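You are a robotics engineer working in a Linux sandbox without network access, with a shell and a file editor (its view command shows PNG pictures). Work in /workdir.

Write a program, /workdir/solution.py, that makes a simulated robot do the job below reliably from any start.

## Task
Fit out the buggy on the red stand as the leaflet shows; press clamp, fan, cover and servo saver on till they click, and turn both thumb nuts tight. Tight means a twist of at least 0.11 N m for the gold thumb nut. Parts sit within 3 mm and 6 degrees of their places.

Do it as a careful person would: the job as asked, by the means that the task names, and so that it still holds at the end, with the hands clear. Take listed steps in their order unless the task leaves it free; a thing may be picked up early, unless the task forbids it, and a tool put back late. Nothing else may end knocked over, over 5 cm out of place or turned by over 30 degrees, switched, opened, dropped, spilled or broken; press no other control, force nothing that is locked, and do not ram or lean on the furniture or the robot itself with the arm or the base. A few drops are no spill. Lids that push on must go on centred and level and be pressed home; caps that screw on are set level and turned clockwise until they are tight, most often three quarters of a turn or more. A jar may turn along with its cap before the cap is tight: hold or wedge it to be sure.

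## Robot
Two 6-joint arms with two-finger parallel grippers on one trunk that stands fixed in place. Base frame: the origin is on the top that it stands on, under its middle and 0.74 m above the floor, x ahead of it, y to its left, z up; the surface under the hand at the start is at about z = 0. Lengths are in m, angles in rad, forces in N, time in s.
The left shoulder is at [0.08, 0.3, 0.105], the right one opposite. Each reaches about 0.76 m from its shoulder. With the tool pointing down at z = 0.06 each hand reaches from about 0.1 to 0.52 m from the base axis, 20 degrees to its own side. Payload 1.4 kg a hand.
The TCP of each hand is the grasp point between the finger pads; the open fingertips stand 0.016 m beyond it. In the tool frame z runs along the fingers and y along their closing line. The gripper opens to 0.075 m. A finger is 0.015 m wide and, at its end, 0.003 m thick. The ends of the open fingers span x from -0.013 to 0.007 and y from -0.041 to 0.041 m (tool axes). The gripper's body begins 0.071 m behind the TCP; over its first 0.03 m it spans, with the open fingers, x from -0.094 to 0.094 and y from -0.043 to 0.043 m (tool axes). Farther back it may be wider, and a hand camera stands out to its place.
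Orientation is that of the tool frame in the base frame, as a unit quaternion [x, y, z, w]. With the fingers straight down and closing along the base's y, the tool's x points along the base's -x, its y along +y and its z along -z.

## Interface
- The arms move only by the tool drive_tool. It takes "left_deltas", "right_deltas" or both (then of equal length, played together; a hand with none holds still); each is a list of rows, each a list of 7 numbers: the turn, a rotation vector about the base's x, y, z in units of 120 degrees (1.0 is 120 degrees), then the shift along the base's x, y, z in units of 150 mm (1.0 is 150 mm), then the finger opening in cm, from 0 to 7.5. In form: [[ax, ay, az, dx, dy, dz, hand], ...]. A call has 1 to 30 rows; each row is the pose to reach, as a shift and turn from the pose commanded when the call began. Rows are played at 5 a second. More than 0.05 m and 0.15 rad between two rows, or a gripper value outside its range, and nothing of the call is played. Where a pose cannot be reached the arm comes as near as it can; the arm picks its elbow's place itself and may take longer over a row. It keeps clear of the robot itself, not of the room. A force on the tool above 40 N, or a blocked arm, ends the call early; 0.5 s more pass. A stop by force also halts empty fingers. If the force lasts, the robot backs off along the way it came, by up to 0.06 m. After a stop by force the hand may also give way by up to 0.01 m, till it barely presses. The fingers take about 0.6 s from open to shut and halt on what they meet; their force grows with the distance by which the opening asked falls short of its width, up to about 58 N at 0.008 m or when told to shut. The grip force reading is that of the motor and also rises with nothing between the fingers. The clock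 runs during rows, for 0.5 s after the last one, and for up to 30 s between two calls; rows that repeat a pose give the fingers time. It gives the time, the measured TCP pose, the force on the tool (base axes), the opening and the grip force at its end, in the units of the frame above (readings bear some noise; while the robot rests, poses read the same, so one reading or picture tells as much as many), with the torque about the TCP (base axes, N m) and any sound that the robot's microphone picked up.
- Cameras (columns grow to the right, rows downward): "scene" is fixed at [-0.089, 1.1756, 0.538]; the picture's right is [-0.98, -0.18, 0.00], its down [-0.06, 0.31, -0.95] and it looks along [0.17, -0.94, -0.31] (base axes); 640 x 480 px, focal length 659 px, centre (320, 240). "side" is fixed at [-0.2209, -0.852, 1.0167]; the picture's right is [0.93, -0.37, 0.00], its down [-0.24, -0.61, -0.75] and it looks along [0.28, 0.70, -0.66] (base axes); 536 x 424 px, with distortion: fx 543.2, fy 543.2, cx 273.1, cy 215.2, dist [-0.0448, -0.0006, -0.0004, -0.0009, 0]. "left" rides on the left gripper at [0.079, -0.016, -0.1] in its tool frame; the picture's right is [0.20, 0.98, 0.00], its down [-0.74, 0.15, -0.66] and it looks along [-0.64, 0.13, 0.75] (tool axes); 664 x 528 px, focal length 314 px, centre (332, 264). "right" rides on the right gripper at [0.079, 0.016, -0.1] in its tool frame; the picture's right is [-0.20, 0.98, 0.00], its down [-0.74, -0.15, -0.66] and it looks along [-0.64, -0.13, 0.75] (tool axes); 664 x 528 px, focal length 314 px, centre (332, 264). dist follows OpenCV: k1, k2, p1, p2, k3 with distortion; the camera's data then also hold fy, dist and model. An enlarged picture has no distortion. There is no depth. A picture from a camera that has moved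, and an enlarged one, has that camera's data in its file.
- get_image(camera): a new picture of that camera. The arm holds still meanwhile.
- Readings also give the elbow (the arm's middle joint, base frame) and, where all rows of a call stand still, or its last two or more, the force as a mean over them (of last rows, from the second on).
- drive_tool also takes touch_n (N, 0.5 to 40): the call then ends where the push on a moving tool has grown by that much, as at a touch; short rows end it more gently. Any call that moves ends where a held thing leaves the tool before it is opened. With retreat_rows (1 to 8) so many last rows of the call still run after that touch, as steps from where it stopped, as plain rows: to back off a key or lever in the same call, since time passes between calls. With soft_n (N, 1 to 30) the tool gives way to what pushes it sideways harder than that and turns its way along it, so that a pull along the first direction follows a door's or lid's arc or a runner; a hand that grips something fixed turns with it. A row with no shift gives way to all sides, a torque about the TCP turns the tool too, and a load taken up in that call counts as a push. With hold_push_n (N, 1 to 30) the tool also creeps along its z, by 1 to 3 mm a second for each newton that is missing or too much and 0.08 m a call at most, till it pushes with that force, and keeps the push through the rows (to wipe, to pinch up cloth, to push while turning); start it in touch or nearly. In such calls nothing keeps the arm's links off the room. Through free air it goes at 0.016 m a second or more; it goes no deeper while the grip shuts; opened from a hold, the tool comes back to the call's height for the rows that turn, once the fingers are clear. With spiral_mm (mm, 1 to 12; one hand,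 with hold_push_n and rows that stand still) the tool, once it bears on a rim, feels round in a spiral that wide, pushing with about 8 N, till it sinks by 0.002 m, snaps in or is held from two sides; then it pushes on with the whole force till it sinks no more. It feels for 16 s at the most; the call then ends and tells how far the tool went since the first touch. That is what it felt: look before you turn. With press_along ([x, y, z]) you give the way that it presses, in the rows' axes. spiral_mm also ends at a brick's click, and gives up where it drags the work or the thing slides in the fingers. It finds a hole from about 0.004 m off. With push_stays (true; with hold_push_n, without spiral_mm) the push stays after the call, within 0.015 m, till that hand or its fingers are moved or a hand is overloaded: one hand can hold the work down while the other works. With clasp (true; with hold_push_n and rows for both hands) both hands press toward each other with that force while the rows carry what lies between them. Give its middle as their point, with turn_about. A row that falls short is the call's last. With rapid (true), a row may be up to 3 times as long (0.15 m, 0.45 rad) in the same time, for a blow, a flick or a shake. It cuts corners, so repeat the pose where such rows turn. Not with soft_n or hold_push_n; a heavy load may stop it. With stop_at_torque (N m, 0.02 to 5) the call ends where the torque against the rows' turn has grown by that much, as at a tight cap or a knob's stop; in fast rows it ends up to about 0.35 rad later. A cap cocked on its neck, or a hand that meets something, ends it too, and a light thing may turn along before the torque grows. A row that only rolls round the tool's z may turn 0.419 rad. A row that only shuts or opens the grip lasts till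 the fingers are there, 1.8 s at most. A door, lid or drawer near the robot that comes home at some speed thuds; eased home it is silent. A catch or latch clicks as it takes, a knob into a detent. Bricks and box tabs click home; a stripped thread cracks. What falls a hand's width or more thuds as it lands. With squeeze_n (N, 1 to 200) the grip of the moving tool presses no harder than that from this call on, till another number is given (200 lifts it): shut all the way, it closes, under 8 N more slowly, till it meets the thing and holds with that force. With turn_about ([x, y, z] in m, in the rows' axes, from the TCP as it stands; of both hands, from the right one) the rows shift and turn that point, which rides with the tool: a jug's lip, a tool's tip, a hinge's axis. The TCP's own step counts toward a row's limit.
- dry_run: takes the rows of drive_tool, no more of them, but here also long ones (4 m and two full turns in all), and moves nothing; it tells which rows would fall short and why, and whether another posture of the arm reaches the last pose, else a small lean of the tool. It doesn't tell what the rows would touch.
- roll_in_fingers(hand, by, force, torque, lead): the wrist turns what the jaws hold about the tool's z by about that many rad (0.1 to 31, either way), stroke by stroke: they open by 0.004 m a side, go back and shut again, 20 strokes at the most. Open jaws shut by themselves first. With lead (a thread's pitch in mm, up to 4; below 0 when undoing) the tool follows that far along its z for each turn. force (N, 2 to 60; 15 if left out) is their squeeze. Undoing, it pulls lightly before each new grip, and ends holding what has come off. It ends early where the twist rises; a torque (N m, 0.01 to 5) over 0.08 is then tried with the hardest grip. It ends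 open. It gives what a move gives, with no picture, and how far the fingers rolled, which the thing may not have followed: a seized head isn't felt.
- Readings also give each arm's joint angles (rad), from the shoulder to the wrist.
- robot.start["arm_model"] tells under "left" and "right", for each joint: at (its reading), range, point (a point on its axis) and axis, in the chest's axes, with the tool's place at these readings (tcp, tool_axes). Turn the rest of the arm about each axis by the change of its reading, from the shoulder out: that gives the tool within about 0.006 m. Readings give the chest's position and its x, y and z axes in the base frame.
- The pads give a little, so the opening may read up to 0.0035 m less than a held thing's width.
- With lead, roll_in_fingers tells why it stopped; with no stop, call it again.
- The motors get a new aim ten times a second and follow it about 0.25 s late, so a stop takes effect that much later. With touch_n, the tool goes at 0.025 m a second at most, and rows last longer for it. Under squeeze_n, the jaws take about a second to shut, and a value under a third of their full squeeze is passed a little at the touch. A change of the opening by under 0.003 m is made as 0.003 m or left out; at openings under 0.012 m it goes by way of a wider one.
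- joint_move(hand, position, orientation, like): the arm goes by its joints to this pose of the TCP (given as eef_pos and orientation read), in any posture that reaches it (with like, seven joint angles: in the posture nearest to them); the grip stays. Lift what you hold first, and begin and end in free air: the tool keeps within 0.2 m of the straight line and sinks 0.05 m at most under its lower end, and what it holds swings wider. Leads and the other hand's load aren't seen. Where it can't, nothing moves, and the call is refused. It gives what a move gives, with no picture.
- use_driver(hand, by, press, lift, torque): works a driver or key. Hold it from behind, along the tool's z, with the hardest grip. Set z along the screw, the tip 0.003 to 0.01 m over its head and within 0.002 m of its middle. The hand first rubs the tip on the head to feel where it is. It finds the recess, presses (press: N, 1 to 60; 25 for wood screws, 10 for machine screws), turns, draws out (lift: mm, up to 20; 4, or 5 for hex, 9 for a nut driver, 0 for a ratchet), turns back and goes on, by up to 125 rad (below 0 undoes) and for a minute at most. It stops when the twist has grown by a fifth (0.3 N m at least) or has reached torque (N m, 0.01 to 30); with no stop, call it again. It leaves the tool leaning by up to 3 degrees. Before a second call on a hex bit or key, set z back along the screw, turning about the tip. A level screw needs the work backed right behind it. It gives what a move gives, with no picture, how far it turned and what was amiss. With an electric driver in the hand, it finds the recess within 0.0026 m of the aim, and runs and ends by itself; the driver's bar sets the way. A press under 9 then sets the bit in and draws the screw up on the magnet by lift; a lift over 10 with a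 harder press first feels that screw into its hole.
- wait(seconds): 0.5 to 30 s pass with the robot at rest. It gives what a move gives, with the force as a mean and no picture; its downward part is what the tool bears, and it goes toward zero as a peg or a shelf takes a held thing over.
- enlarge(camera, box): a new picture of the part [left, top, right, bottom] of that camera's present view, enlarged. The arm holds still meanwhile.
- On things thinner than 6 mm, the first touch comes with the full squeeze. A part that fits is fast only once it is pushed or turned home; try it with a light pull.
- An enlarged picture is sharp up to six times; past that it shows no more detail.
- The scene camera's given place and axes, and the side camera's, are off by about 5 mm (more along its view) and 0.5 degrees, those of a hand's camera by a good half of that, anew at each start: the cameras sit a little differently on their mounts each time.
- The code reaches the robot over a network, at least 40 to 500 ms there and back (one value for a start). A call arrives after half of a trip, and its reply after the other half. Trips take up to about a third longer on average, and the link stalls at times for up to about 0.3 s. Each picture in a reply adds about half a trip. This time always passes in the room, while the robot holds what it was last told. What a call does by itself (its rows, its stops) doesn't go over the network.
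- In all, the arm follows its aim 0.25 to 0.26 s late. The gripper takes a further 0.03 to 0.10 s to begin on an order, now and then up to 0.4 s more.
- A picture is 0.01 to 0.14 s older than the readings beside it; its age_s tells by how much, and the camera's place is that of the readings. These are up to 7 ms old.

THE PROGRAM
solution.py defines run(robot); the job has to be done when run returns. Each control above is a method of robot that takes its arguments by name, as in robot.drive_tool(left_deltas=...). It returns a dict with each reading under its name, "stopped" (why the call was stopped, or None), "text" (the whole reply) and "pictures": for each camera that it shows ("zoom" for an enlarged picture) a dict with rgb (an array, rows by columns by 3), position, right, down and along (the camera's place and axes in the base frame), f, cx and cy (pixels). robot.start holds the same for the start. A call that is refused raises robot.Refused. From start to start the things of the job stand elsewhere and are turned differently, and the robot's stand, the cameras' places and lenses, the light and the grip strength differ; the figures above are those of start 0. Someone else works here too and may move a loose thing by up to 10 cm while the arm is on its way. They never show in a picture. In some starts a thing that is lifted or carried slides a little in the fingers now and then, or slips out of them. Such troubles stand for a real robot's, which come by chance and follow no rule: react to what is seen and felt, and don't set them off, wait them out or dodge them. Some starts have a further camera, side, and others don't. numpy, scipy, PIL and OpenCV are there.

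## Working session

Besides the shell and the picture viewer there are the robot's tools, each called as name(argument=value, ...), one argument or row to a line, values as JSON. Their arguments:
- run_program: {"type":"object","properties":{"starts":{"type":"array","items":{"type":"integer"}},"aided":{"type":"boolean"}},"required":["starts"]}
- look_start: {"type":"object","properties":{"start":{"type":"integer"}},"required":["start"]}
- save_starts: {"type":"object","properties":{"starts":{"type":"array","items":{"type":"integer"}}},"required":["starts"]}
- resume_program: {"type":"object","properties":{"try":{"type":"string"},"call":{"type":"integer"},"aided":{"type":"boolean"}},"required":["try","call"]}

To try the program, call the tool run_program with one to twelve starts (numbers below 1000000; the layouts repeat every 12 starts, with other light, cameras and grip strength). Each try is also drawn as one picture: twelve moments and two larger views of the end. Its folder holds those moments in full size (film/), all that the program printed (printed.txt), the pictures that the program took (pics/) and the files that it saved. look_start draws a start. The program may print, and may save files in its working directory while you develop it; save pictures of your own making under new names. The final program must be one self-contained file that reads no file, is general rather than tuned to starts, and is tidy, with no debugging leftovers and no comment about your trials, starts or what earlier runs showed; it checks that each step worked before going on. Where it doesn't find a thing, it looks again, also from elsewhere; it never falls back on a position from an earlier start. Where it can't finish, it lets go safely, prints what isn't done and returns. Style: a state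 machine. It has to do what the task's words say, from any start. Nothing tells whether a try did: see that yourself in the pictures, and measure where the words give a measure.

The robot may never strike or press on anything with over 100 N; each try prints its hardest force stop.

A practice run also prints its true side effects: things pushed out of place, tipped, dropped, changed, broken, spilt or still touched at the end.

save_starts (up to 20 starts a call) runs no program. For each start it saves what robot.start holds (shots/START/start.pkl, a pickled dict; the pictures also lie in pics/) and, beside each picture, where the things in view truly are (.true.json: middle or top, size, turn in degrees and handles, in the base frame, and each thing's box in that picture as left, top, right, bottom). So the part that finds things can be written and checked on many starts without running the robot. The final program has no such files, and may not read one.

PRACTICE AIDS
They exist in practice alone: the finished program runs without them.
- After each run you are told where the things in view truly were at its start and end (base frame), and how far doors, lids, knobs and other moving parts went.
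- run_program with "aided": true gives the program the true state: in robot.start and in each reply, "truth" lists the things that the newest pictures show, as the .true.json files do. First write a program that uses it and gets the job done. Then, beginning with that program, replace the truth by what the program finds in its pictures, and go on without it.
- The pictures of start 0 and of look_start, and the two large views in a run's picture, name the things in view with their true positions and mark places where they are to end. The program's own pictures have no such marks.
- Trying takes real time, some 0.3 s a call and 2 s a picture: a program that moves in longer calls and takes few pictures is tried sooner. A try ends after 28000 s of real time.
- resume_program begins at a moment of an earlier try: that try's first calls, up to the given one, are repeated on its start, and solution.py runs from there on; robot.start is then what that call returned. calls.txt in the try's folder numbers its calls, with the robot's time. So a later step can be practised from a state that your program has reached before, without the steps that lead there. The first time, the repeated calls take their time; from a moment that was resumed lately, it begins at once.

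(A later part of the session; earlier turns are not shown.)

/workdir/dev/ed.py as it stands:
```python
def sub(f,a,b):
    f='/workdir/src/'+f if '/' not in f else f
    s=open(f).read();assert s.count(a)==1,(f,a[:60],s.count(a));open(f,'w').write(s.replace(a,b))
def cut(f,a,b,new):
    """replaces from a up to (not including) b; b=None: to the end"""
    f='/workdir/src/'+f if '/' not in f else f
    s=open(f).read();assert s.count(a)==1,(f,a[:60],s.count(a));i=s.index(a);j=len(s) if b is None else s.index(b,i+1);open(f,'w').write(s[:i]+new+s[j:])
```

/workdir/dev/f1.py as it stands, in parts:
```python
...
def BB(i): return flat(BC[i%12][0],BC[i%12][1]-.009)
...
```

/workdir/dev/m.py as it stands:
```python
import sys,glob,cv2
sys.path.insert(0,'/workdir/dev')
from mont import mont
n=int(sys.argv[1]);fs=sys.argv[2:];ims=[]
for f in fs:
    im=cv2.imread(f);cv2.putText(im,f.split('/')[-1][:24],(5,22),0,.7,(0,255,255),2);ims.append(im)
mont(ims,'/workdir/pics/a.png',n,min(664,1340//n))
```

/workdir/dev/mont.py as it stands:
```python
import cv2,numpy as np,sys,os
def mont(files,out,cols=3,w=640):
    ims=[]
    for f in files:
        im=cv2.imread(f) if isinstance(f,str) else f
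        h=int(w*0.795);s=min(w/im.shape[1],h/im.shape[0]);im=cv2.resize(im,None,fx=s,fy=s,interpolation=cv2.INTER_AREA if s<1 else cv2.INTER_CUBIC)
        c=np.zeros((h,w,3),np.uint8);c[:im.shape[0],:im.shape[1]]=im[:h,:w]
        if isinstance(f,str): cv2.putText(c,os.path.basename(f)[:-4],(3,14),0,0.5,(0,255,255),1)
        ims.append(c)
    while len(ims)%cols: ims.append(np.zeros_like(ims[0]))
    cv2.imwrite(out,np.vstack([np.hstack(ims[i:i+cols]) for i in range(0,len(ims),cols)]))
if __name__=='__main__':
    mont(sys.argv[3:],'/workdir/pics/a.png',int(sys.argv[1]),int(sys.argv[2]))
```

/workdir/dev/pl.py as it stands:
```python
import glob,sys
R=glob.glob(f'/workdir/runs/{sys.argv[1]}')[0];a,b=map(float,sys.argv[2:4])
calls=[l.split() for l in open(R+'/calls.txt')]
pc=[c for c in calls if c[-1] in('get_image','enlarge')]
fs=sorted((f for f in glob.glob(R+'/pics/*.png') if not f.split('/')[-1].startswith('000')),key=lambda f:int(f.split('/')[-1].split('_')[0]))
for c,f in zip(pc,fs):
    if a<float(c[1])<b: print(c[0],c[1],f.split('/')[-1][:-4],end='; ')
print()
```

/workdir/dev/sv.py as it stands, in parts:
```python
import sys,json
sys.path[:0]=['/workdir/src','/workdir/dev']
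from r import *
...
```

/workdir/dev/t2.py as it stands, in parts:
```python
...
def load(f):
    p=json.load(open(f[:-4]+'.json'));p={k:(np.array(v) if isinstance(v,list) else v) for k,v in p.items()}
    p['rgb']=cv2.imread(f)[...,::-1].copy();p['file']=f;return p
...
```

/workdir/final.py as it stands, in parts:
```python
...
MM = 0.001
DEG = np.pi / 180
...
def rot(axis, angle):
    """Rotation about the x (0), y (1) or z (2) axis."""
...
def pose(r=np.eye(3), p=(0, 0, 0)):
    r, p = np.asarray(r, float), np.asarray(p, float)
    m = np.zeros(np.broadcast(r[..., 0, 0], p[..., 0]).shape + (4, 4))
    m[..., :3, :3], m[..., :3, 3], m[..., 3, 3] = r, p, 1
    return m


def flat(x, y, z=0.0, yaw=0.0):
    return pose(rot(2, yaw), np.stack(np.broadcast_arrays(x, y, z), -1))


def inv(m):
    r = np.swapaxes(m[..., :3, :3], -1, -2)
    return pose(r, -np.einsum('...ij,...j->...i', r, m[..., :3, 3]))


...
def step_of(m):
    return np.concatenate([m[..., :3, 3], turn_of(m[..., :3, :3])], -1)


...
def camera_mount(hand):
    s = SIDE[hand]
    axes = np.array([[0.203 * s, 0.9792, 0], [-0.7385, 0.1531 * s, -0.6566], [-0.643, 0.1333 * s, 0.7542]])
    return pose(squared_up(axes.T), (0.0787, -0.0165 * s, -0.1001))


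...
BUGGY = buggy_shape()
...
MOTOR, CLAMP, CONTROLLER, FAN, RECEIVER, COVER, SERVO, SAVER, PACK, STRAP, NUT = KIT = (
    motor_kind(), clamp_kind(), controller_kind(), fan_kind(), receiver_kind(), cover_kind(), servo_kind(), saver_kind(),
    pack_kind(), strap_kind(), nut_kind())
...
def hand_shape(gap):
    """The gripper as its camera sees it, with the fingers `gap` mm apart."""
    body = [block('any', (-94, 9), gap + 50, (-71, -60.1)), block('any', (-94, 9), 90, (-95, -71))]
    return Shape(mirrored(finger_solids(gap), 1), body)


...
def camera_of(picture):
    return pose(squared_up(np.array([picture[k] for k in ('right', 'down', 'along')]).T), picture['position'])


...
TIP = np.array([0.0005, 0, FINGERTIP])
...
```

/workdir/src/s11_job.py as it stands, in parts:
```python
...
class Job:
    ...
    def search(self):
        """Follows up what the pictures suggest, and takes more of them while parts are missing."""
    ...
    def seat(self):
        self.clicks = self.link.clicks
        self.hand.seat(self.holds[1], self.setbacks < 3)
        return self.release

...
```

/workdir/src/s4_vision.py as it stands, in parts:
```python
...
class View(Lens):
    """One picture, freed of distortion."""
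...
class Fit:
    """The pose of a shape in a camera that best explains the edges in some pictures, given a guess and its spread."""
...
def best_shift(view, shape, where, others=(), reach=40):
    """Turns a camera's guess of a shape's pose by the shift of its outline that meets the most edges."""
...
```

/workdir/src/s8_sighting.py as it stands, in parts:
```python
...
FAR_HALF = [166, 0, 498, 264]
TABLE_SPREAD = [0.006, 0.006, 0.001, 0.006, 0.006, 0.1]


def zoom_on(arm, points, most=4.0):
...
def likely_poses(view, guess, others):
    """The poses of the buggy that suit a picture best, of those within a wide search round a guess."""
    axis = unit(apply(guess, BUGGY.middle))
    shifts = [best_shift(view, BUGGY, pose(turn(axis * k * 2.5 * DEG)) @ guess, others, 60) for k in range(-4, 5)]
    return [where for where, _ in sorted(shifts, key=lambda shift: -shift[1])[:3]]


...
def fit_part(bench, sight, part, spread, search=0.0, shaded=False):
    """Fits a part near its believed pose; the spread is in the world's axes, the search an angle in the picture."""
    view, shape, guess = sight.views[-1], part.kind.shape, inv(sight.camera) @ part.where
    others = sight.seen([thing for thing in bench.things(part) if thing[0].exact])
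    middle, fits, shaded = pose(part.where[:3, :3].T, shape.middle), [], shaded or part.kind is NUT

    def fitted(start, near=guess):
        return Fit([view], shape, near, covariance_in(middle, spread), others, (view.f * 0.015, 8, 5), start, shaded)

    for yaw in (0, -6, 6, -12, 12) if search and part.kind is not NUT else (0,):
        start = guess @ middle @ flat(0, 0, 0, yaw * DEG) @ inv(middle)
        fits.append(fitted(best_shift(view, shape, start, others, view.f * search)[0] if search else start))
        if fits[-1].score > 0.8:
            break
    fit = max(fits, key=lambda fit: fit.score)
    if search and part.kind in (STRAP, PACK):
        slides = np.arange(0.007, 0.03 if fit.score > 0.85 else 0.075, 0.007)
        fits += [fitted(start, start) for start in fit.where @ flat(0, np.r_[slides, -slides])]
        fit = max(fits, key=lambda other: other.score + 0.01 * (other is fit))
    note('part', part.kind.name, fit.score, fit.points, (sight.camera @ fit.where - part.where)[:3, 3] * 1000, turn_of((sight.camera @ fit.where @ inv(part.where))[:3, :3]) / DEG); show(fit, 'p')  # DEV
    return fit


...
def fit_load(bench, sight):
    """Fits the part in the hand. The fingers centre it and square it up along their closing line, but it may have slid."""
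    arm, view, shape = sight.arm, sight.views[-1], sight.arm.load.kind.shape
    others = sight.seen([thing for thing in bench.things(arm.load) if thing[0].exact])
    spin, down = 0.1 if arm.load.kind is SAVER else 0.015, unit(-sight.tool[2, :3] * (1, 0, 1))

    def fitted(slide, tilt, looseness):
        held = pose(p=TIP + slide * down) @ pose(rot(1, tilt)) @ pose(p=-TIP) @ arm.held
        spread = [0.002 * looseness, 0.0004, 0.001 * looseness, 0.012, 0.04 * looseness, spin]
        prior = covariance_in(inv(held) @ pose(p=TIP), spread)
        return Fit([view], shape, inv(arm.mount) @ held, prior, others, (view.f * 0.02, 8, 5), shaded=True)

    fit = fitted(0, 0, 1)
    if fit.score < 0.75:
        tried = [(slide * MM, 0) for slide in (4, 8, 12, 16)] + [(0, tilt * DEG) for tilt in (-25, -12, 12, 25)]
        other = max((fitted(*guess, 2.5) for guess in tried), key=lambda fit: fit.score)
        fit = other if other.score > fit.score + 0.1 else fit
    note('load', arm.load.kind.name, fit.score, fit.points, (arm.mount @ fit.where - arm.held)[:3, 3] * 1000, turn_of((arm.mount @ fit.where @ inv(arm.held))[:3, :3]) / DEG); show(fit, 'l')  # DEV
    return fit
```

View /workdir/pics/a.png

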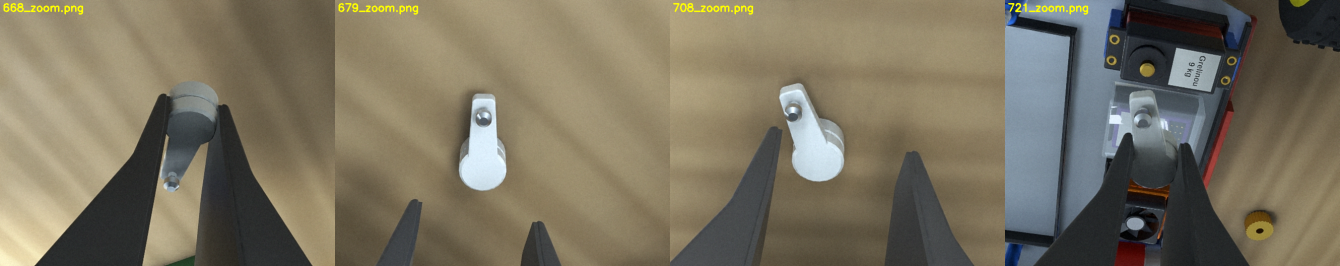

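```bash
cd /workdir && cat > /tmp/e1.py <<'E'
import sys;sys.path.insert(0,'/workdir/dev')
from ed import *
f='/workdir/src/s8_sighting.py'
sub(f,"    for yaw in (0, -6, 6, -12, 12) if search and part.kind is not NUT else (0,):",
"    for yaw in (0, -6, 6, -12, 12) + SAVER_SPINS[2:] * (part.kind is SAVER) if search and part.kind is not NUT else (0,):")
sub(f,"TABLE_SPREAD = [0.006, 0.006, 0.001, 0.006, 0.006, 0.1]\n",
"TABLE_SPREAD = [0.006, 0.006, 0.001, 0.006, 0.006, 0.1]\nSAVER_SPINS = (-10, 10, -20, 20, -30, 30, -40, 40)   # degrees; it can spin in the fingers, and its round body fits at any heading\n")
sub(f,"""    def fitted(slide, tilt, looseness):
        held = pose(p=TIP + slide * down) @ pose(rot(1, tilt)) @ pose(p=-TIP) @ arm.held
""","""    def fitted(slide, tilt, looseness, yaw=0):
        held = pose(p=TIP + slide * down) @ pose(rot(1, tilt)) @ pose(p=-TIP) @ arm.held @ flat(0, 0, 0, yaw * DEG)
""")
sub(f,"""    fit = fitted(0, 0, 1)
    if fit.score < 0.75:
        tried = [(slide * MM, 0) for slide in (4, 8, 12, 16)] + [(0, tilt * DEG) for tilt in (-25, -12, 12, 25)]
        other = max((fitted(*guess, 2.5) for guess in tried), key=lambda fit: fit.score)
""","""    fits = {yaw: fitted(0, 0, 1, yaw) for yaw in (0,) + SAVER_SPINS * (arm.load.kind is SAVER)}
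    yaw = max(fits, key=lambda yaw: fits[yaw].score + 0.04 * (yaw == 0))
    fit = fits[yaw]
    if fit.score < 0.75:
        tried = [(slide * MM, 0) for slide in (4, 8, 12, 16)] + [(0, tilt * DEG) for tilt in (-25, -12, 12, 25)]
        other = max((fitted(*guess, 2.5, spun) for guess in tried for spun in {0, yaw}), key=lambda fit: fit.score)
""")
E
python /tmp/e1.py
python dev/pl.py 057_start180 1090 1230; awk '$2>1125 && $2<1190' runs/057_start180/calls.txt | awk '{printf "%s:%s:%s ", $1,$2,substr($4,1,5)}'; echo; python dev/pl.py 057_start171 1429 1600;  awk '$2>1470 && $2<1570' runs/057_start171/calls.txt | awk '{printf "%s:%s:%s ", $1,$2,substr($4,1,1)}'
```

```text
581 1103.8 631_zoom; 589 1116.5 639_zoom; 591 1123.6 641_zoom; 593 1125.6 643_left; 594 1125.7 644_zoom; 610 1144.8 660_left; 611 1144.9 661_zoom; 624 1161.7 675_left; 625 1161.8 676_zoom; 627 1164.7 678_left; 628 1164.9 679_zoom; 631 1171.3 682_zoom; 641 1187.7 692_left; 642 1187.9 693_zoom; 644 1194.3 695_left; 646 1198.5 697_left; 648 1203.7 699_left; 651 1214.5 702_right; 654 1225.7 706_left; 
592:1125.5:drive 593:1125.6:get_i 594:1125.7:enlar 595:1126.9:drive 596:1128.1:drive 597:1129.3:drive 598:1130.1:drive 599:1131.3:drive 600:1132.5:drive 601:1133.7:drive 602:1134.9:drive 603:1136.5:drive 604:1137.7:drive 605:1138.9:drive 606:1140.5:drive 607:1142.3:drive 608:1143.7:drive 609:1144.7:drive 610:1144.8:get_i 611:1144.9:enlar 612:1146.1:drive 613:1147.3:drive 614:1148.5:drive 615:1149.7:drive 616:1151.3:drive 617:1152.5:drive 618:1154.8:drive 619:1156.6:drive 620:1157.8:drive 621:1158.6:drive 622:1159.8:drive 623:1161.6:drive 624:1161.7:get_i 625:1161.8:enlar 626:1164.6:drive 627:1164.7:get_i 628:1164.9:enlar 629:1168.8:drive 630:1171.2:drive 631:1171.3:enlar 632:1173.4:drive 633:1174.6:drive 634:1176.0:drive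 635:1177.7:drive 636:1179.1:drive 637:1181.8:drive 638:1182.6:joint 639:1184.0:drive 640:1187.7:drive 641:1187.7:get_i 642:1187.9:enlar 
761 1441.8 820_zoom; 772 1457.1 831_zoom; 774 1459.0 833_left; 775 1459.1 834_zoom; 838 1552.5 898_left; 839 1552.7 899_zoom; 851 1574.9 911_left; 852 1575.1 912_zoom; 855 1587.6 916_right; 857 1590.4 918_right; 
783:1470.4:d 784:1472.5:d 785:1473.5:d 786:1474.7:d 787:1476.9:d 788:1477.9:d 789:1479.3:d 790:1481.7:d 791:1482.8:d 792:1484.0:d 793:1486.2:d 794:1487.2:d 795:1488.4:d 796:1490.6:d 797:1491.7:d 798:1493.1:d 799:1495.3:d 800:1496.3:d 801:1497.5:d 802:1499.5:d 803:1500.5:d 804:1501.8:d 805:1504.0:d 806:1505.0:d 807:1506.2:d 808:1508.4:d 809:1509.4:d 810:1510.7:d 811:1512.9:d 812:1513.9:d 813:1515.1:d 814:1517.5:d 815:1518.5:d 816:1519.8:d 817:1521.8:d 818:1522.8:d 819:1524.0:d 820:1526.2:d 821:1527.3:d 822:1529.6:d 823:1530.7:d 824:1532.9:d 825:1533.9:d 826:1536.1:d 827:1537.1:d 828:1539.1:d 829:1540.1:d 830:1541.6:d 831:1542.4:d 832:1543.2:d 833:1544.4:d 834:1546.2:d 835:1550.8:d 836:1551.6:j 837:1552.4:d 838:1552.5:g 839:1552.7:e 840:1554.8:d 841:1556.0:d 842:1557.2:d 843:1558.7:d 844:1559.9:d 845:1561.2:d 846:1563.6:d 847:1564.8:d 848:1566.6:d 
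```

```bash
cd /workdir && R=runs/057_start180/pics; Q=runs/057_start171/pics; python dev/m.py 4 $R/644_zoom.png $R/661_zoom.png $R/676_zoom.png $R/682_zoom.png $R/693_zoom.png $R/695_left.png $Q/820_zoom.png $Q/831_zoom.png $Q/834_zoom.png $Q/899_zoom.png $Q/912_zoom.png $Q/916_right.png
```

```text
(no output)
```

View /workdir/pics/a.png

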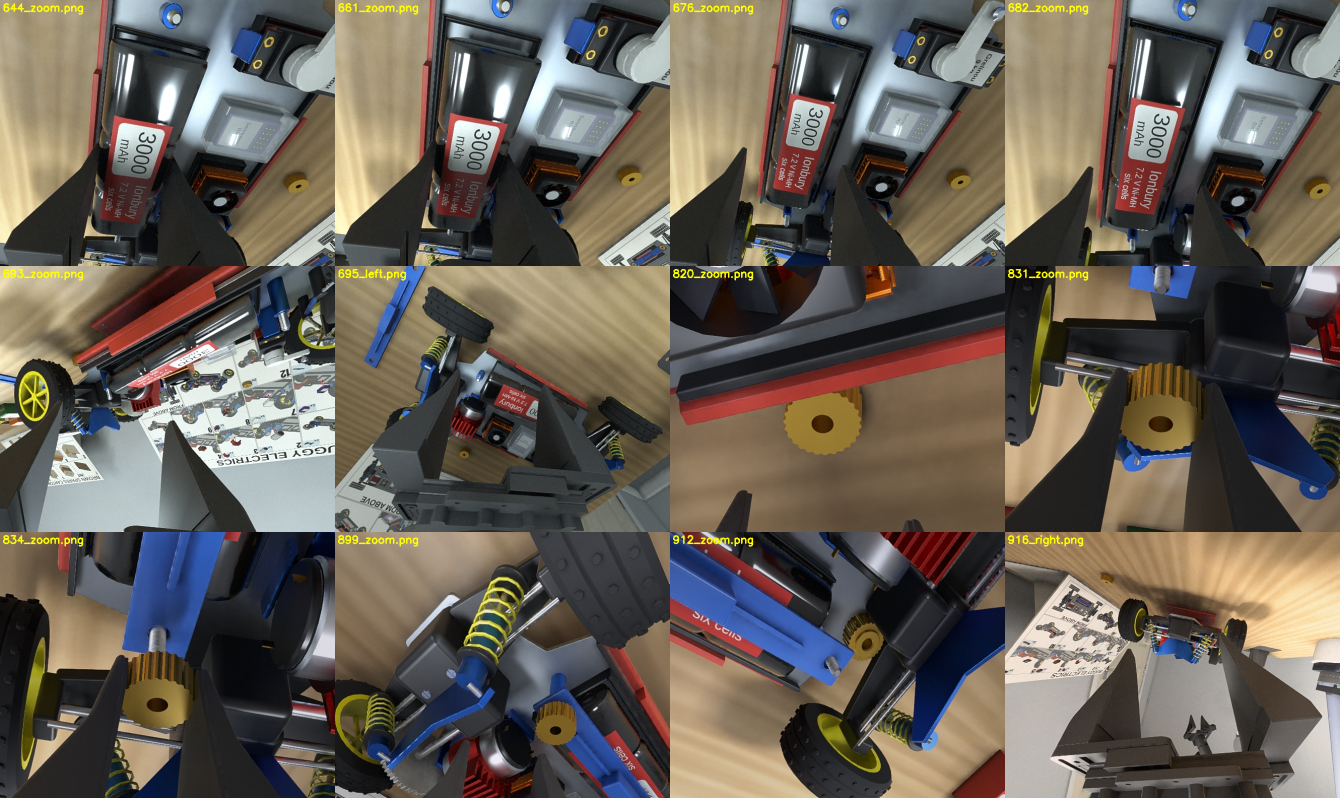

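```bash
cd /workdir && sed -n '/^def nut_kind/,/^KIT/p' src/s3_models.py; cat > dev/tp.py <<'E'
import glob,re,sys
import numpy as np
for R in sorted(sum([glob.glob(f'/workdir/runs/{x}_*') for x in sys.argv[2:]],[])):
    try: L=open(R+'/out.txt').read().split('\n')
    except Exception: continue
    cur=None;seq=[]
    for l in L+[' MOVE end']:
        if ' MOVE ' in l:
            if seq and sys.argv[1] in cur: print(R[-3:],' '.join(seq))
            cur=l;seq=[]
        m=re.search(r' sink (\S+) \[\s*(\S+)\s+(\S+)\s+(\S+)',l)
        if m: seq.append(('' if float(m[1])>0.5 and (float(m[1])<7 or float(m[1])>9) else 'S')+'%.1f'%float(m[4].strip(']')))
E
python dev/tp.py "thumb nut" 050 054 | cut -c1-150
```

```text
def nut_kind():
    rough = [disc('any', 2, 6, 11.6, 12.05, sides=12), disc('any', 2, 12, 0, 1.8, sides=12)]
    shape = Shape([disc('gold', 2, 20, 1.8, 12, sides=24)], rough, 0.992)
    return Kind('thumb nut', shape, [(-36, -80, 70), (-36, 80, 70)], [(0, 20, spots([0], [0], (4, 6)))], 8, turns=24, drop=4.5,
                sides=[Z, Y, -Y])


MOTOR, CLAMP, CONTROLLER, FAN, RECEIVER, COVER, SERVO, SAVER, PACK, STRAP, NUT = KIT = (
    motor_kind(), clamp_kind(), controller_kind(), fan_kind(), receiver_kind(), cover_kind(), servo_kind(), saver_kind(),
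    pack_kind(), strap_kind(), nut_kind())

# ----------------------------------------------------------------------------------------------------------------------
# The robot's own shape
# ----------------------------------------------------------------------------------------------------------------------
MAST = Shape([], [disc('any', 2, 104, 0, 40), disc('any', 2, 76, 40, 75), rod('any', (0, 0, 50), (-172, 0, 555), 44)])
ARM_FOOT = Shape([], [block('any', 74, 202, (0, 40)), disc('any', 2, 76, 0, 130)])
KEEP_OUT = [(Shape([], [block('any', 78, 204, (0, 65)), disc('any', 2, 76, 0, 130)]), flat(*arm_base(hand)[:2]))
            for hand in HANDS]
KEEP_OUT.append((Shape([], [disc('any', 2, 102, 0, 56), disc('any', 2, 72, 56, 93), rod('any', (0, 0, 50), (-172, 0, 555), 64)]),
                 np.eye(4)))
SHOULDER = np.array([[13, 0, 0, 54]]) * MM
FINGERTIP = 0.016
FINGER_SECTIONS = ((16, -5, 6, 0, 3.1), (-10.6, -29.9, 6.3, 1.3, 7.7), (-53.4, -64.8, 6.8, 3.3, 25.2), (-60, -90, 6.9, 3.6, 25.2))


def finger_solids(gap):
    """One finger in the tool's frame; each section gives z, the span in x and the span outward from the closing plane."""
    rings = [[(x, gap / 2 + y, z) for x in (back, front) for y in (inner, outer)]
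             for z, back, front, inner, outer in FINGER_SECTIONS]
    return [('hand', np.array(a + b)) for a, b in zip(rings, rings[1:])]


@functools.lru_cache(maxsize=40)
def hand_shape(gap):
    """The gripper as its camera sees it, with the fingers `gap` mm apart."""
    body = [block('any', (-94, 9), gap + 50, (-71, -60.1)), block('any', (-94, 9), 90, (-95, -71))]
    return Shape(mirrored(finger_solids(gap), 1), body)


def beads(start, end, radius):
    """Spheres (x, y, z, radius) along a line, from mm to m."""
    count = int(norm(np.subtract(end, start)) / radius) + 2
    return np.c_[np.linspace(start, end, count), np.full(count, radius)] * MM


def finger_points():
    finger = Shape(finger_solids(0) + [block('hand', (-94, 9), (0, 25), (-71, -60))])
    fine, coarse = finger.surface(3 * MM)[0], finger.surface(9 * MM)[0]
    points = np.vstack([fine[fine[:, 2] > -0.004], coarse[coarse[:, 2] <= -0.004], finger.corners])
    return points[np.unique(np.rint(points / (2 * MM)), axis=0, return_index=True)[1]]


FINGER_POINTS = finger_points()
FINGER_EDGES = np.vstack([np.linspace(*np.split(corners, 2), 3).reshape(-1, 3) for _, corners in finger_solids(0)]) * MM
LINK_SPHERES = (
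    (1, beads((0, 0, 40), (0, 0, 264), 38)),
    (2, np.vstack([beads((0, 0, 0), (-55, 0, 30), 46), beads((-60, 0, 60), (-60, 0, 245), 37)])),
    (3, np.vstack([beads((0, 0, 0), (0, 0, 74), 42), beads((-40, 0, 74), (-62, 0, 74), 42)])),
    (5, beads((0, 0, 20), (0, 0, 62), 32)),
)


@functools.cache
def palm_spheres(hand):
    rows = [beads((-82, y, -84), (-3, y, -84), 15) for y in (-32, -11, 11, 32)]
    y = -16 * SIDE[hand]
    return np.vstack(rows + [beads((-15, y, -124), (66, y, -116), 11), beads((82, y, -106), (86, y, -108), 19)])
111 S6.8 S6.8 3.7
111 S8.3 S8.1 S7.8 S3.7 3.7
112 S7.4 S5.4 3.4
112 S7.1 S3.8 3.8
113 S7.5 S5.4 4.0
113 S7.9 S8.4 S3.9 3.8
114 S8.6 S6.8 3.7
114 S7.5 S7.5 S7.8 S7.2 S7.7 S7.9 S7.6 S7.3 S8.0 S8.3 S7.8 S7.8 S5.2 5.0
115 S7.0 S4.1 4.0
115 S7.6 S5.4 3.9
116 S6.8 S8.3 S3.3 3.5
116 S7.4 S8.3 S8.0 S8.1 S8.0 S4.0 4.0
117 S8.5 S6.9 3.5
117 S4.5 S8.2 S7.9 S8.0 S8.0 S8.1 S7.7 S8.0 S7.9 S8.1 S8.2 S7.9 S7.9 S7.7 S7.9 S8.2 S7.6 S7.8 S8.1
118 S7.5 S7.6 S7.2 S4.7 4.6
118 S4.9 S7.5 S7.6 S7.9 S8.0 S7.8 S8.0 S8.2 S7.5 S8.0 S7.8 S7.6 S8.1 S7.7 S7.5 S7.7 S7.8 S7.5 S7.3
119 S7.5 S4.1 4.1
119 S4.3 S7.9 S7.7 S7.6 S8.0 S8.0 S8.1 S8.1 S7.9 S7.8 S7.9 S8.2 S7.9 S8.1 S8.1 S7.9 S7.5 S8.0 S7.7
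120 S7.8 S3.4 3.7
120 S7.1 S7.8 S3.6 3.5
121 S7.6 S7.2 S7.1 4.4
121 S7.6 S8.4 S4.0 3.9
122 S6.8 S4.0 3.7
122 S6.7 S7.2 S7.3 S4.7 4.6
135 S4.3 S7.9 S7.8 S7.8 S7.6 S8.2 S7.7 S7.9 S8.0 S8.0 S7.6 S7.8 S7.7 S7.9 S8.1 S7.9 S7.6 S7.7 S8.0 S7.5 S7.9 S8.0 S8.0 S7.5 S8.3 S7.0 6.6 S5.0 3.7
135 S7.6 S8.1 S7.2 S4.4 4.4
136 S7.7 S7.5 S8.0 S3.7 3.5
136 S7.2 S3.9 3.7
137 S8.1 S5.0 3.8
137 S6.8 S8.3 S8.0 S5.5 3.8
138 S8.6 S7.4 S7.3 S4.3 4.4
138 S7.4 S6.9 3.4
139 S7.6 S7.4 S4.2 4.0
139 S7.7 S8.0 S7.3 S7.7 S7.6 S4.9 4.7
140 S5.9 S5.3 5.0
140 S8.0 S8.1 S3.8 4.0
141 S7.4 S6.9 3.2
141 S2.9 S6.7 6.3 S6.2 6.4 S6.3 6.3 S6.4 6.1 S6.4 6.4 S6.5 6.5 S6.3 6.1 S6.2 6.3 S6.1 6.2 S6.4 6.1 S6.4 6.3 S6.5 6.5 S6.7 6.5 S6.3 6.5 S6.3 6.4 S6.5 6
142 S7.5 S4.3 4.1
142 S4.7 S8.1 S8.1 S8.2 S8.2 S7.9 S8.0 S8.0 S8.2 S8.4 S7.8 S8.2 S8.0 S7.8 S8.1 S7.8 S8.1 S7.8 S8.2
143 S7.9 S4.1 4.2
143 S8.3 S3.4 3.3
144 S7.1 S7.6 S7.4 S7.0 3.8
144 S6.4 S3.9 4.1
146 S7.5 S8.1 S4.3 4.3
146 S7.5 S3.7 3.8
```

```bash
cd /workdir && cat > dev/tq.py <<'E'
import glob,re,sys
L=open(glob.glob(f'/workdir/runs/*_start{sys.argv[1]}')[0]+'/out.txt').read().split('\n')
idx=[i for i,l in enumerate(L) if ' MOVE thumb nut' in l and 'seat' in l][int(sys.argv[2])]
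out=[];n=0
for l in L[idx+1:]:
    if ' stroke ' in l: break
    l=re.sub(r'\s+',' ',l).replace('[ ','[')
    if ' tap ' in l: out.append('tap '+l.split('tap')[1][:12]);continue
    if ' sink ' in l: out[-1]+=' >'+' '.join(l.split('[')[1].split()[:3]);continue
    if any(k in l for k in('load','truth','versus','pull','buggy','off')): out.append(l[:110])
print('\n'.join(out[:int(sys.argv[3])]+['...']+out[-int(sys.argv[4]):]))
E
python dev/tq.py 119 1 14 9; echo; python dev/tq.py 141 1 12 8; cat src/devtruth.py | head -20
```

```text
812 1520s off after travel [3.9 23.8 -43.5 20.7 0.23 3.6]
815 1522s truth thumb nut at [158.0 -133.0 6.0] yaw -165.0 tilt 0 | error [1.62 0.25 -0.22] 2.3
825 1532s load thumb nut 0.84 224 [-1.05 0.02 0.12] [-0.09 0.72 -0.07]
828 1536s load thumb nut 0.91 189 [-0.19 -0.07 0.24] [0.01 -0.18 -0.08]
828 1536s buggy right 0.58 530 [1.12 0.17 0.05 -5.9 -1.39 -5.7]
828 1536s truth thumb nut at [-36.0 81.0 92.0] yaw 164.0 tilt 0 | error [0.2 -0.41 0.17] 1
tap  [-3.8 0.01  >-2.31 0.25 4.3
tap  [-0.09 0.13 >-1.51 -1.87 7.9
tap  [0.14 1.06  >-3.3 -1.15 7.7
tap  [0.93 2.06  >-2.74 -1.36 7.6
tap  [1.48 3.1 - >-2.07 -1.73 8.0
tap  [1.79 4.1 - >-2.42 -1.58 8.0
tap  [2.23 5.1 - >-3.1 -1.18 8.1
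tap  [2.96 6.1 - >-2.88 -1.37 8.1
...
tap  [6.6 11.1 - >-3.0 -1.07 7.9
tap  [7.3 12.1 - >-2.95 -1.01 8.1
tap  [8.0 13.0 - >-2.91 -0.82 8.1
tap  [8.8 13.9 - >-3.0 -0.71 7.9
tap  [9.6 14.8 - >-3 -0.82 7.5
tap  [10.3 15.6  >-3.0 -0.93 8.0
tap  [11.0 16.5  >-3.0 -0.85 7.7
868 1623s pull [-0.09 0.21 0.51 -0.51 0.34 -0.01] [-3.3 -5.3 -4.3]
876 1629s buggy left 0.53 764 [-0.5 0.29 -1.08 11.5 -1.16 0.85]

778 1680s truth thumb nut at [-255.0 43.0 6.0] yaw -56.0 tilt 0 | error [-0.02 -1.33 0.43] -3.4
788 1690s load thumb nut 0.67 310 [0.21 0.21 0.14] [0.08 0.06 0.2]
791 1693s load thumb nut 0.62 322 [-0.19 0.08 0.17] [0.14 -0.15 0.13]
791 1693s buggy left 0.69 743 [0.18 -0.17 -0.12 -1.83 -3.9 2.95]
791 1694s truth thumb nut at [-35.0 77.0 93.0] yaw 18.0 tilt 1 | error [0.4 0.16 -1.57] -3.9
tap  [-3.8 0 0] >-1.2 -0.48 2.9
tap  [0.03 -0.2  >-1.49 -0.46 6.7 >-1.44 -0.49 6.3
tap  [0.14 -0.26 >-1.15 0.27 6.2 >-1.5 -0.56 6.4
tap  [-0 -0.31 1 >-0.47 0.16 6.3 >-0.66 -0.11 6.3
tap  [-0.05 -0.2 >-0.98 -0.02 6.4 >-0.82 -0.14 6.1
tap  [-0.09 -0.4 >-0.96 -0.04 6.4 >-1.35 -0.67 6.4
tap  [-0.12 -0.5 >-0.83 0.03 6.5 >-0.78 -0.09 6.5
...
tap  [-0.84 -1.3 >-0.76 0.02 6.3 >-1.09 -0.47 6.5
851 1785s pull [0.65 0.22 8.3 -0.21 -0.38 0.01] [0.3 -0.8 -0.6]
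854 1787s load thumb nut 0.64 318 [-0.04 0 0.04] [0.15 -0.61 0.13]
854 1787s buggy left 0.71 740 [0.52 0.66 -0.45 -0.58 -2.51 4.0]
854 1787s truth thumb nut at [-37.0 79.0 90.0] yaw 20.0 tilt 0 | error [0.9 -0.74 -1.28] -5.4
tap  [-3.8 0.01  >-1.3 -3.8 7.8
tap  [0.08 0.14  >-1.92 -1.25 4.5 >-1.84 -1.91 3.5
866 1799s buggy left 0.61 793 [0.93 2.09 -2.55 20.3 0.59 19.9]
"""truth from aided runs, for the development log only"""
from s7_grasps import *
import devlog
KEY={'silver':MOTOR,'clamp':CLAMP,'orange':CONTROLLER,'fan':FAN,'purple':RECEIVER,'clear':COVER,'banded':SERVO,'saver':SAVER,'pack':PACK,'strap':STRAP,'gold':NUT}
MID={MOTOR:(4.6,0,18),CLAMP:(0,0,17),CONTROLLER:(0,0,11.5),FAN:(0,0,5.5),RECEIVER:(0,0,8),COVER:(0,0,9.5),SERVO:(0,0,21),SAVER:(0,8.5,6),PACK:(0,0,12),STRAP:(0,0,7),NUT:(0,0,6)}
def kind_of(t): return next((v for n,v in KEY.items() if n in t['name']),None) if 'size' in t else None
def versus(part,where):
    """believed middle minus true middle, in the chassis' frame"""
    L=devlog.LINK
    if not L or not getattr(L,'truth',None): return
    m=apply(where,np.array(MID[part.kind])*MM);O=inv(L.chassis)
    c=[(apply(O,t['centre']),t) for t in L.truth if kind_of(t) is part.kind]
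    if c:
        p,t=min(c,key=lambda x:norm(x[0]-m));yaw=t['yaw']+(0 if part.kind is MOTOR else 90)-yaw_of(L.chassis)/DEG
        note('   truth',part.kind.name,'at',p*1000,'yaw',wrap(yaw,360.),'tilt',t.get('tilt'),'| error',(m-p)*1000,wrap(yaw_of(where)/DEG-yaw,360/part.kind.turns))
def nut_truth(arc):
    L=devlog.LINK
    if not L or not getattr(L,'truth',None): return ''
    c=[(apply(inv(L.chassis),t['centre']),t) for t in L.truth if kind_of(t) is NUT]
    if not c: return ''
```

```bash
cd /workdir; python dev/tp.py "saver" 050 054 | cut -c1-90; python dev/tp.py "strap" 050 054 | cut -c1-90; cat dev/pk.py | head -30
```

```text
111 2.8 0.4 S0.2
112 2.9 2.4 S2.3
113 2.7 3.4 0.4 S0.4
114 3.9 0.4 S0.4
115 3.0 3.9 0.4 S0.2
116 2.8 3.3 3.6 3.6 0.4 S0.4
117 2.3 0.6 S0.6
118 3.2 4.0 1.0 S0.6
119 3.4 3.8 0.4 S0.5
120 3.9 3.5 1.6 S1.3
121 3.4 0.5 S0.3
122 3.4 3.4 3.4 0.1 S0.4
135 2.8 0.3 S0.4
136 1.8 3.1 0.6 S0.6
137 3.6 0.5 S0.1
138 2.7 0.6 S0.9
139 3.5 1.6 S1.3
140 2.5 3.5 0.3 S0.3
141 2.6 -0.1 S-0.1
142 2.9 1.2 S0.6
143 2.7 3.8 0.8 S0.6
144 3.4 3.8 1.8 S0.3
146 3.1 0.5 S0.7
111 11.2 11.1 7.2 4.4 S-0.9
112 10.2 11.1 10.3 9.3 4.4 S-0.6
113 11.8 11.2 10.8 11.0 7.1 3.9 S-1.0
114 10.4 10.7 11.0 11.0 10.9 11.2 11.1 11.0 10.8 11.1 10.4 7.1 3.7 S-0.3
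115 11.7 7.1 3.9 S-0.6
116 10.4 10.9 10.9 5.6 5.5 S-0.7
117 6.3 7.1 3.3 S2.8
118 10.5 10.9 11.0 7.2 1.8 S-0.1
119 11.8 10.8 7.8 2.1 S-0.9
120 10.3 11.3 11.0 11.2 7.2 4.3 S-0.9
121 11.1 11.1 7.1 4.8 S-0.8
122 10.3 2.8 0.5 S-0.1
135 11.0 11.1 7.4 3.1 S-1.0
136 11.0 11.2 11.2 10.7 6.0 2.9 S-0.7
137 10.3 6.5 3.0 S-0.1
138 11.1 10.8 10.2 10.4 10.8 4.7 1.4 S0.5
139 11.4 11.3 8.1 4.8 S-0.3
140 10.2 6.0 5.8 S-0.7
141 10.9 7.3 3.7 S-0.8
142 10.4 8.0 0.4 S-0.2
143 10.8 11.2 11.0 6.1 3.3 S-0.5
144 10.2 6.1 0.7 S-0.2
146 11.1 10.7 11.1 10.4 7.2 4.0 S-0.5
"""offset of the seated pack, from the check pictures of unaided runs"""
import sys,glob,json,re
sys.path[:0]=['/workdir/src','/workdir/dev']
from r import *
def pic(f):
    d=json.load(open(f[:-4]+'.json'));d['rgb']=cv2.imread(f)[...,::-1].copy();return d
for run in sys.argv[1:]:
    R='/workdir/runs/'+run;n=int(run.split('start')[1])
    t=float(re.search(r'(\d+) s: the pack is fitted',open(R+'/printed.txt').read())[1])
    calls=[l.split() for l in open(R+'/calls.txt')];pc=[c for c in calls if c[-1] in('get_image','enlarge')]
    fs=sorted((f for f in glob.glob(R+'/pics/*.png') if not f.split('/')[-1].startswith('000')),key=lambda f:int(f.split('/')[-1].split('_')[0]))
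    k=max(i for i,c in enumerate(pc) if float(c[1])<t+1);ps=[pic(fs[k-1]),pic(fs[k])];hand='left' if 'left' in fs[k-1] else 'right'
    views=[View(p) for p in ps];cam=camera_of(ps[0]);guess=inv(cam)@BB(n)
    H=(hand_shape(66),inv(camera_mount(hand)))
    def parts(w,skip=None): return [(kd.shape,w@kd.seats[0]) for kd in KIT[:KIT.index(PACK)+1] if kd is not skip]
    fits=[]
    for s in likely_poses(views[0],guess,[H]):
        for _ in range(2): f=Fit(views,BUGGY,s,[.02,.02,.02,.1,.1,.1],parts(s)+[H],(10,6,4,3.5),s);s=f.where
        fits.append(f)
    f=max(fits,key=lambda f:f.score);w=f.where;seat=w@PACK.seats[0]
    g=max([Fit(views[1:],PACK.shape,seat,[.002]*3+[.02,.02,.06],parts(w,PACK)+[(BUGGY,w),H],(6,8,5),seat@pose(p=X*dx*MM),True) for dx in(-4,-2,0)],key=lambda f:f.score)
    print(run,fs[k][-12:],round(f.score,2),round(g.score,2),(step_of(inv(seat)@g.where)*[1000,1000,1000,57,57,57]).round(1))
```

```bash
cd /workdir && cat > dev/nk.py <<'E'
"""pose of a part in the buggy's frame from a pair of pictures: run first-picture second-picture kind x y z hand-gap"""
import sys,glob,json,re
sys.path[:0]=['/workdir/src','/workdir/dev']
from r import *
def pic(f):
    d=json.load(open(f[:-4]+'.json'));d['rgb']=cv2.imread(f)[...,::-1].copy();return d
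R='/workdir/runs/'+sys.argv[1];n=int(R.split('start')[1]);ps=[pic(f'{R}/pics/{x}.png') for x in sys.argv[2:4]];hand=sys.argv[2].split('_')[1]
views=[View(p) for p in ps];cam=camera_of(ps[0]);guess=inv(cam)@BB(n);H=(hand_shape(int(sys.argv[4])),inv(camera_mount(hand)))
def parts(w): return [(kd.shape,w@kd.seats[0]) for kd in KIT[:-1]]
fits=[]
for s in likely_poses(views[0],guess,[H]):
    for _ in range(2): f=Fit(views,BUGGY,s,[.02,.02,.02,.1,.1,.1],parts(s)+[H],(10,6,4,3.5),s);s=f.where
    fits.append(f)
f=max(fits,key=lambda f:f.score);w=f.where;print('buggy',f.score);seat=w@NUT.seats[int(sys.argv[5])]
for dz in(0,4.5,8,10):
    g0=seat@pose(p=Z*dz*MM);O=parts(w)+[(BUGGY,w),H];g=Fit(views[1:],NUT.shape,g0,[.003]*3+[.1,.1,.06],O,(10,8,5),best_shift(views[1],NUT.shape,g0,O,20)[0],True)
    print(dz,round(g.score,2),(step_of(inv(seat)@g.where)*[1000,1000,1000,57,57,57]).round(1))
E
python dev/nk.py 057_start171 898_left 899_zoom 36 0; grep -n "^NUT_GAP\|^FAR_HALF" src/*.py; sed -n '/^def turning_arc/,/^$/p' src/s7_grasps.py; sed -n '/^def fit_buggy/,/^def calibrate/p' src/s8_sighting.py
```

```text
buggy 0.6097714584784607
0 0.98 [ 0.6  0.8  2.9 -0.1 -0.7  0.4]
4.5 0.97 [ 0.4  0.4  3.4 -0.4 -0.6  0.4]
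8 0.97 [ 0.1  0.1  3.9 -0.5 -0.6  0.4]
10 0.97 [ 0.  -0.   4.1 -0.4 -0.4  0.1]
src/s7_grasps.py:317:NUT_GAP = 0.03
src/s8_sighting.py:7:FAR_HALF = [166, 0, 498, 264]
def turning_arc(space, seat):
    """The longest free run of tool poses clockwise round a stud. The hand leans so that the wrist is over the stud."""
    r, space.gap = DOWN @ rot(1, -14 * DEG), NUT_GAP
    tools = seat @ flat(0, 0, 0.0055, -np.arange(96) * 7.5 * DEG) @ pose(r, -r @ TIP)
    q, margin = space.arm.solve(tools)
    free = (margin > 0.05) & (space.body(q) > 0.005) & (space.fingers(tools) > 0.002)
    runs = ndimage.label(free)[0]
    return tools[free & (runs == np.bincount(runs, free).argmax())]

def fit_buggy(bench, sight):
    """Fits the buggy in a sight and lets the arm learn from it; gives the world's pose as the arm believed it, or None."""
    arm, view, guess = sight.arm, sight.views[0], inv(sight.camera) @ bench.buggy
    others = sight.seen([part.thing for part in bench.parts if part is not arm.load])
    others += [(arm.load.kind.shape, inv(arm.mount) @ arm.held)] if arm.load else []
    starts = [guess]
    if len(arm.fixes) < 3:
        starts = likely_poses(view, guess, others)
    elif len(arm.fixes) < 8:
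        starts = [best_shift(view, BUGGY, guess, others, 24)[0], guess]
    for start in starts:
        fit = buggy_fit(sight, guess, arm.doubt(sight) * 9, others, start)
        note('buggy', arm.hand, fit.score, fit.points, step_of(sight.camera @ fit.where @ inv(bench.buggy)) * 1000); show(fit, 'b')  # DEV
        as_believed = fit.points > 400 and np.less(apart(guess, fit.where), (0.003, 0.015)).all()
        if fit.score > (0.42 if as_believed else 0.6) and fit.points > 80:
            world = fit.where @ inv(bench.buggy)
            arm.learn(sight.q, world, fit.information)
            sight.camera = inv(world)
            return arm.tool(sight.q) @ arm.mount @ world
    return None


def follow_buggy(bench, arm):
    """Looks from above how the buggy sits on its stand; tells whether it could be made out."""
    for q in free_views(bench, arm, [Z * 0.05], [0.24, 0.28], [65, 80], 0.05, 3):
        bench.travel(arm, q, OPEN)
        sight = arm.look([None, FAR_HALF])
        guess, others = inv(sight.camera) @ bench.buggy, sight.seen([part.thing for part in bench.parts])
        turned = guess @ flat(0, 0, 0, np.radians([0, -15, 15]))
        starts = [start for near in turned for start in likely_poses(sight.views[0], near, others)]
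        for _ in range(4):
            fits = [buggy_fit(sight, start, [0.02, 0.02, 0.01, 0.1, 0.1, 0.2], others, start) for start in starts]
            fit = max(fits, key=lambda fit: fit.score)
            starts = [fit.where, *fit.where @ pose(turn(0.04 * np.array([X, -X, Y, -Y])))]
            note('follow', fit.score, step_of(sight.camera @ fit.where) * 1000)  # DEV
        if fit.score > 0.45:
            if np.greater(apart(guess, fit.where), (0.003, 0.015)).any():
                bench.shift_buggy(sight.camera @ fit.where)
            return True
    return False


def free_views(bench, arm, targets, distances, elevations, margin, count):
    """Some postures, drawn by chance, in which the arm's camera faces one of the targets and the arm has room."""
    azimuths = np.arange(12) * 30 * DEG + bench.random.random()
    cameras = cameras_facing(np.zeros(3), distances, np.radians(elevations), azimuths)
    cameras = shifted(bench.random.choice(cameras, 4000), bench.random.choice(targets, 4000))
    q, reach = arm.solve(cameras @ inv(arm.mount))
    q, space, found = q[reach > 0.06], bench.planned_space(arm, None), []
    for first in range(0, len(q), 100):
        if len(found) < count:
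            found += list(q[first:first + 100][space.all(q[first:first + 100]) > margin])
    return found[:count]


def calibrate(bench, arm, fixes):
```

```bash
cd /workdir && python - <<'E'
import cv2
a=cv2.imread('runs/057_start171/pics/899_zoom.png');b=cv2.imread('runs/057_start171/pics/912_zoom.png');c=cv2.imread('runs/057_start171/pics/898_left.png')
cv2.imwrite('pics/a.png',cv2.hconcat([cv2.resize(x,(442,352)) for x in (c,a[260:528,260:597],b[100:368,200:537])]))
E
```

```text
(no output)
```

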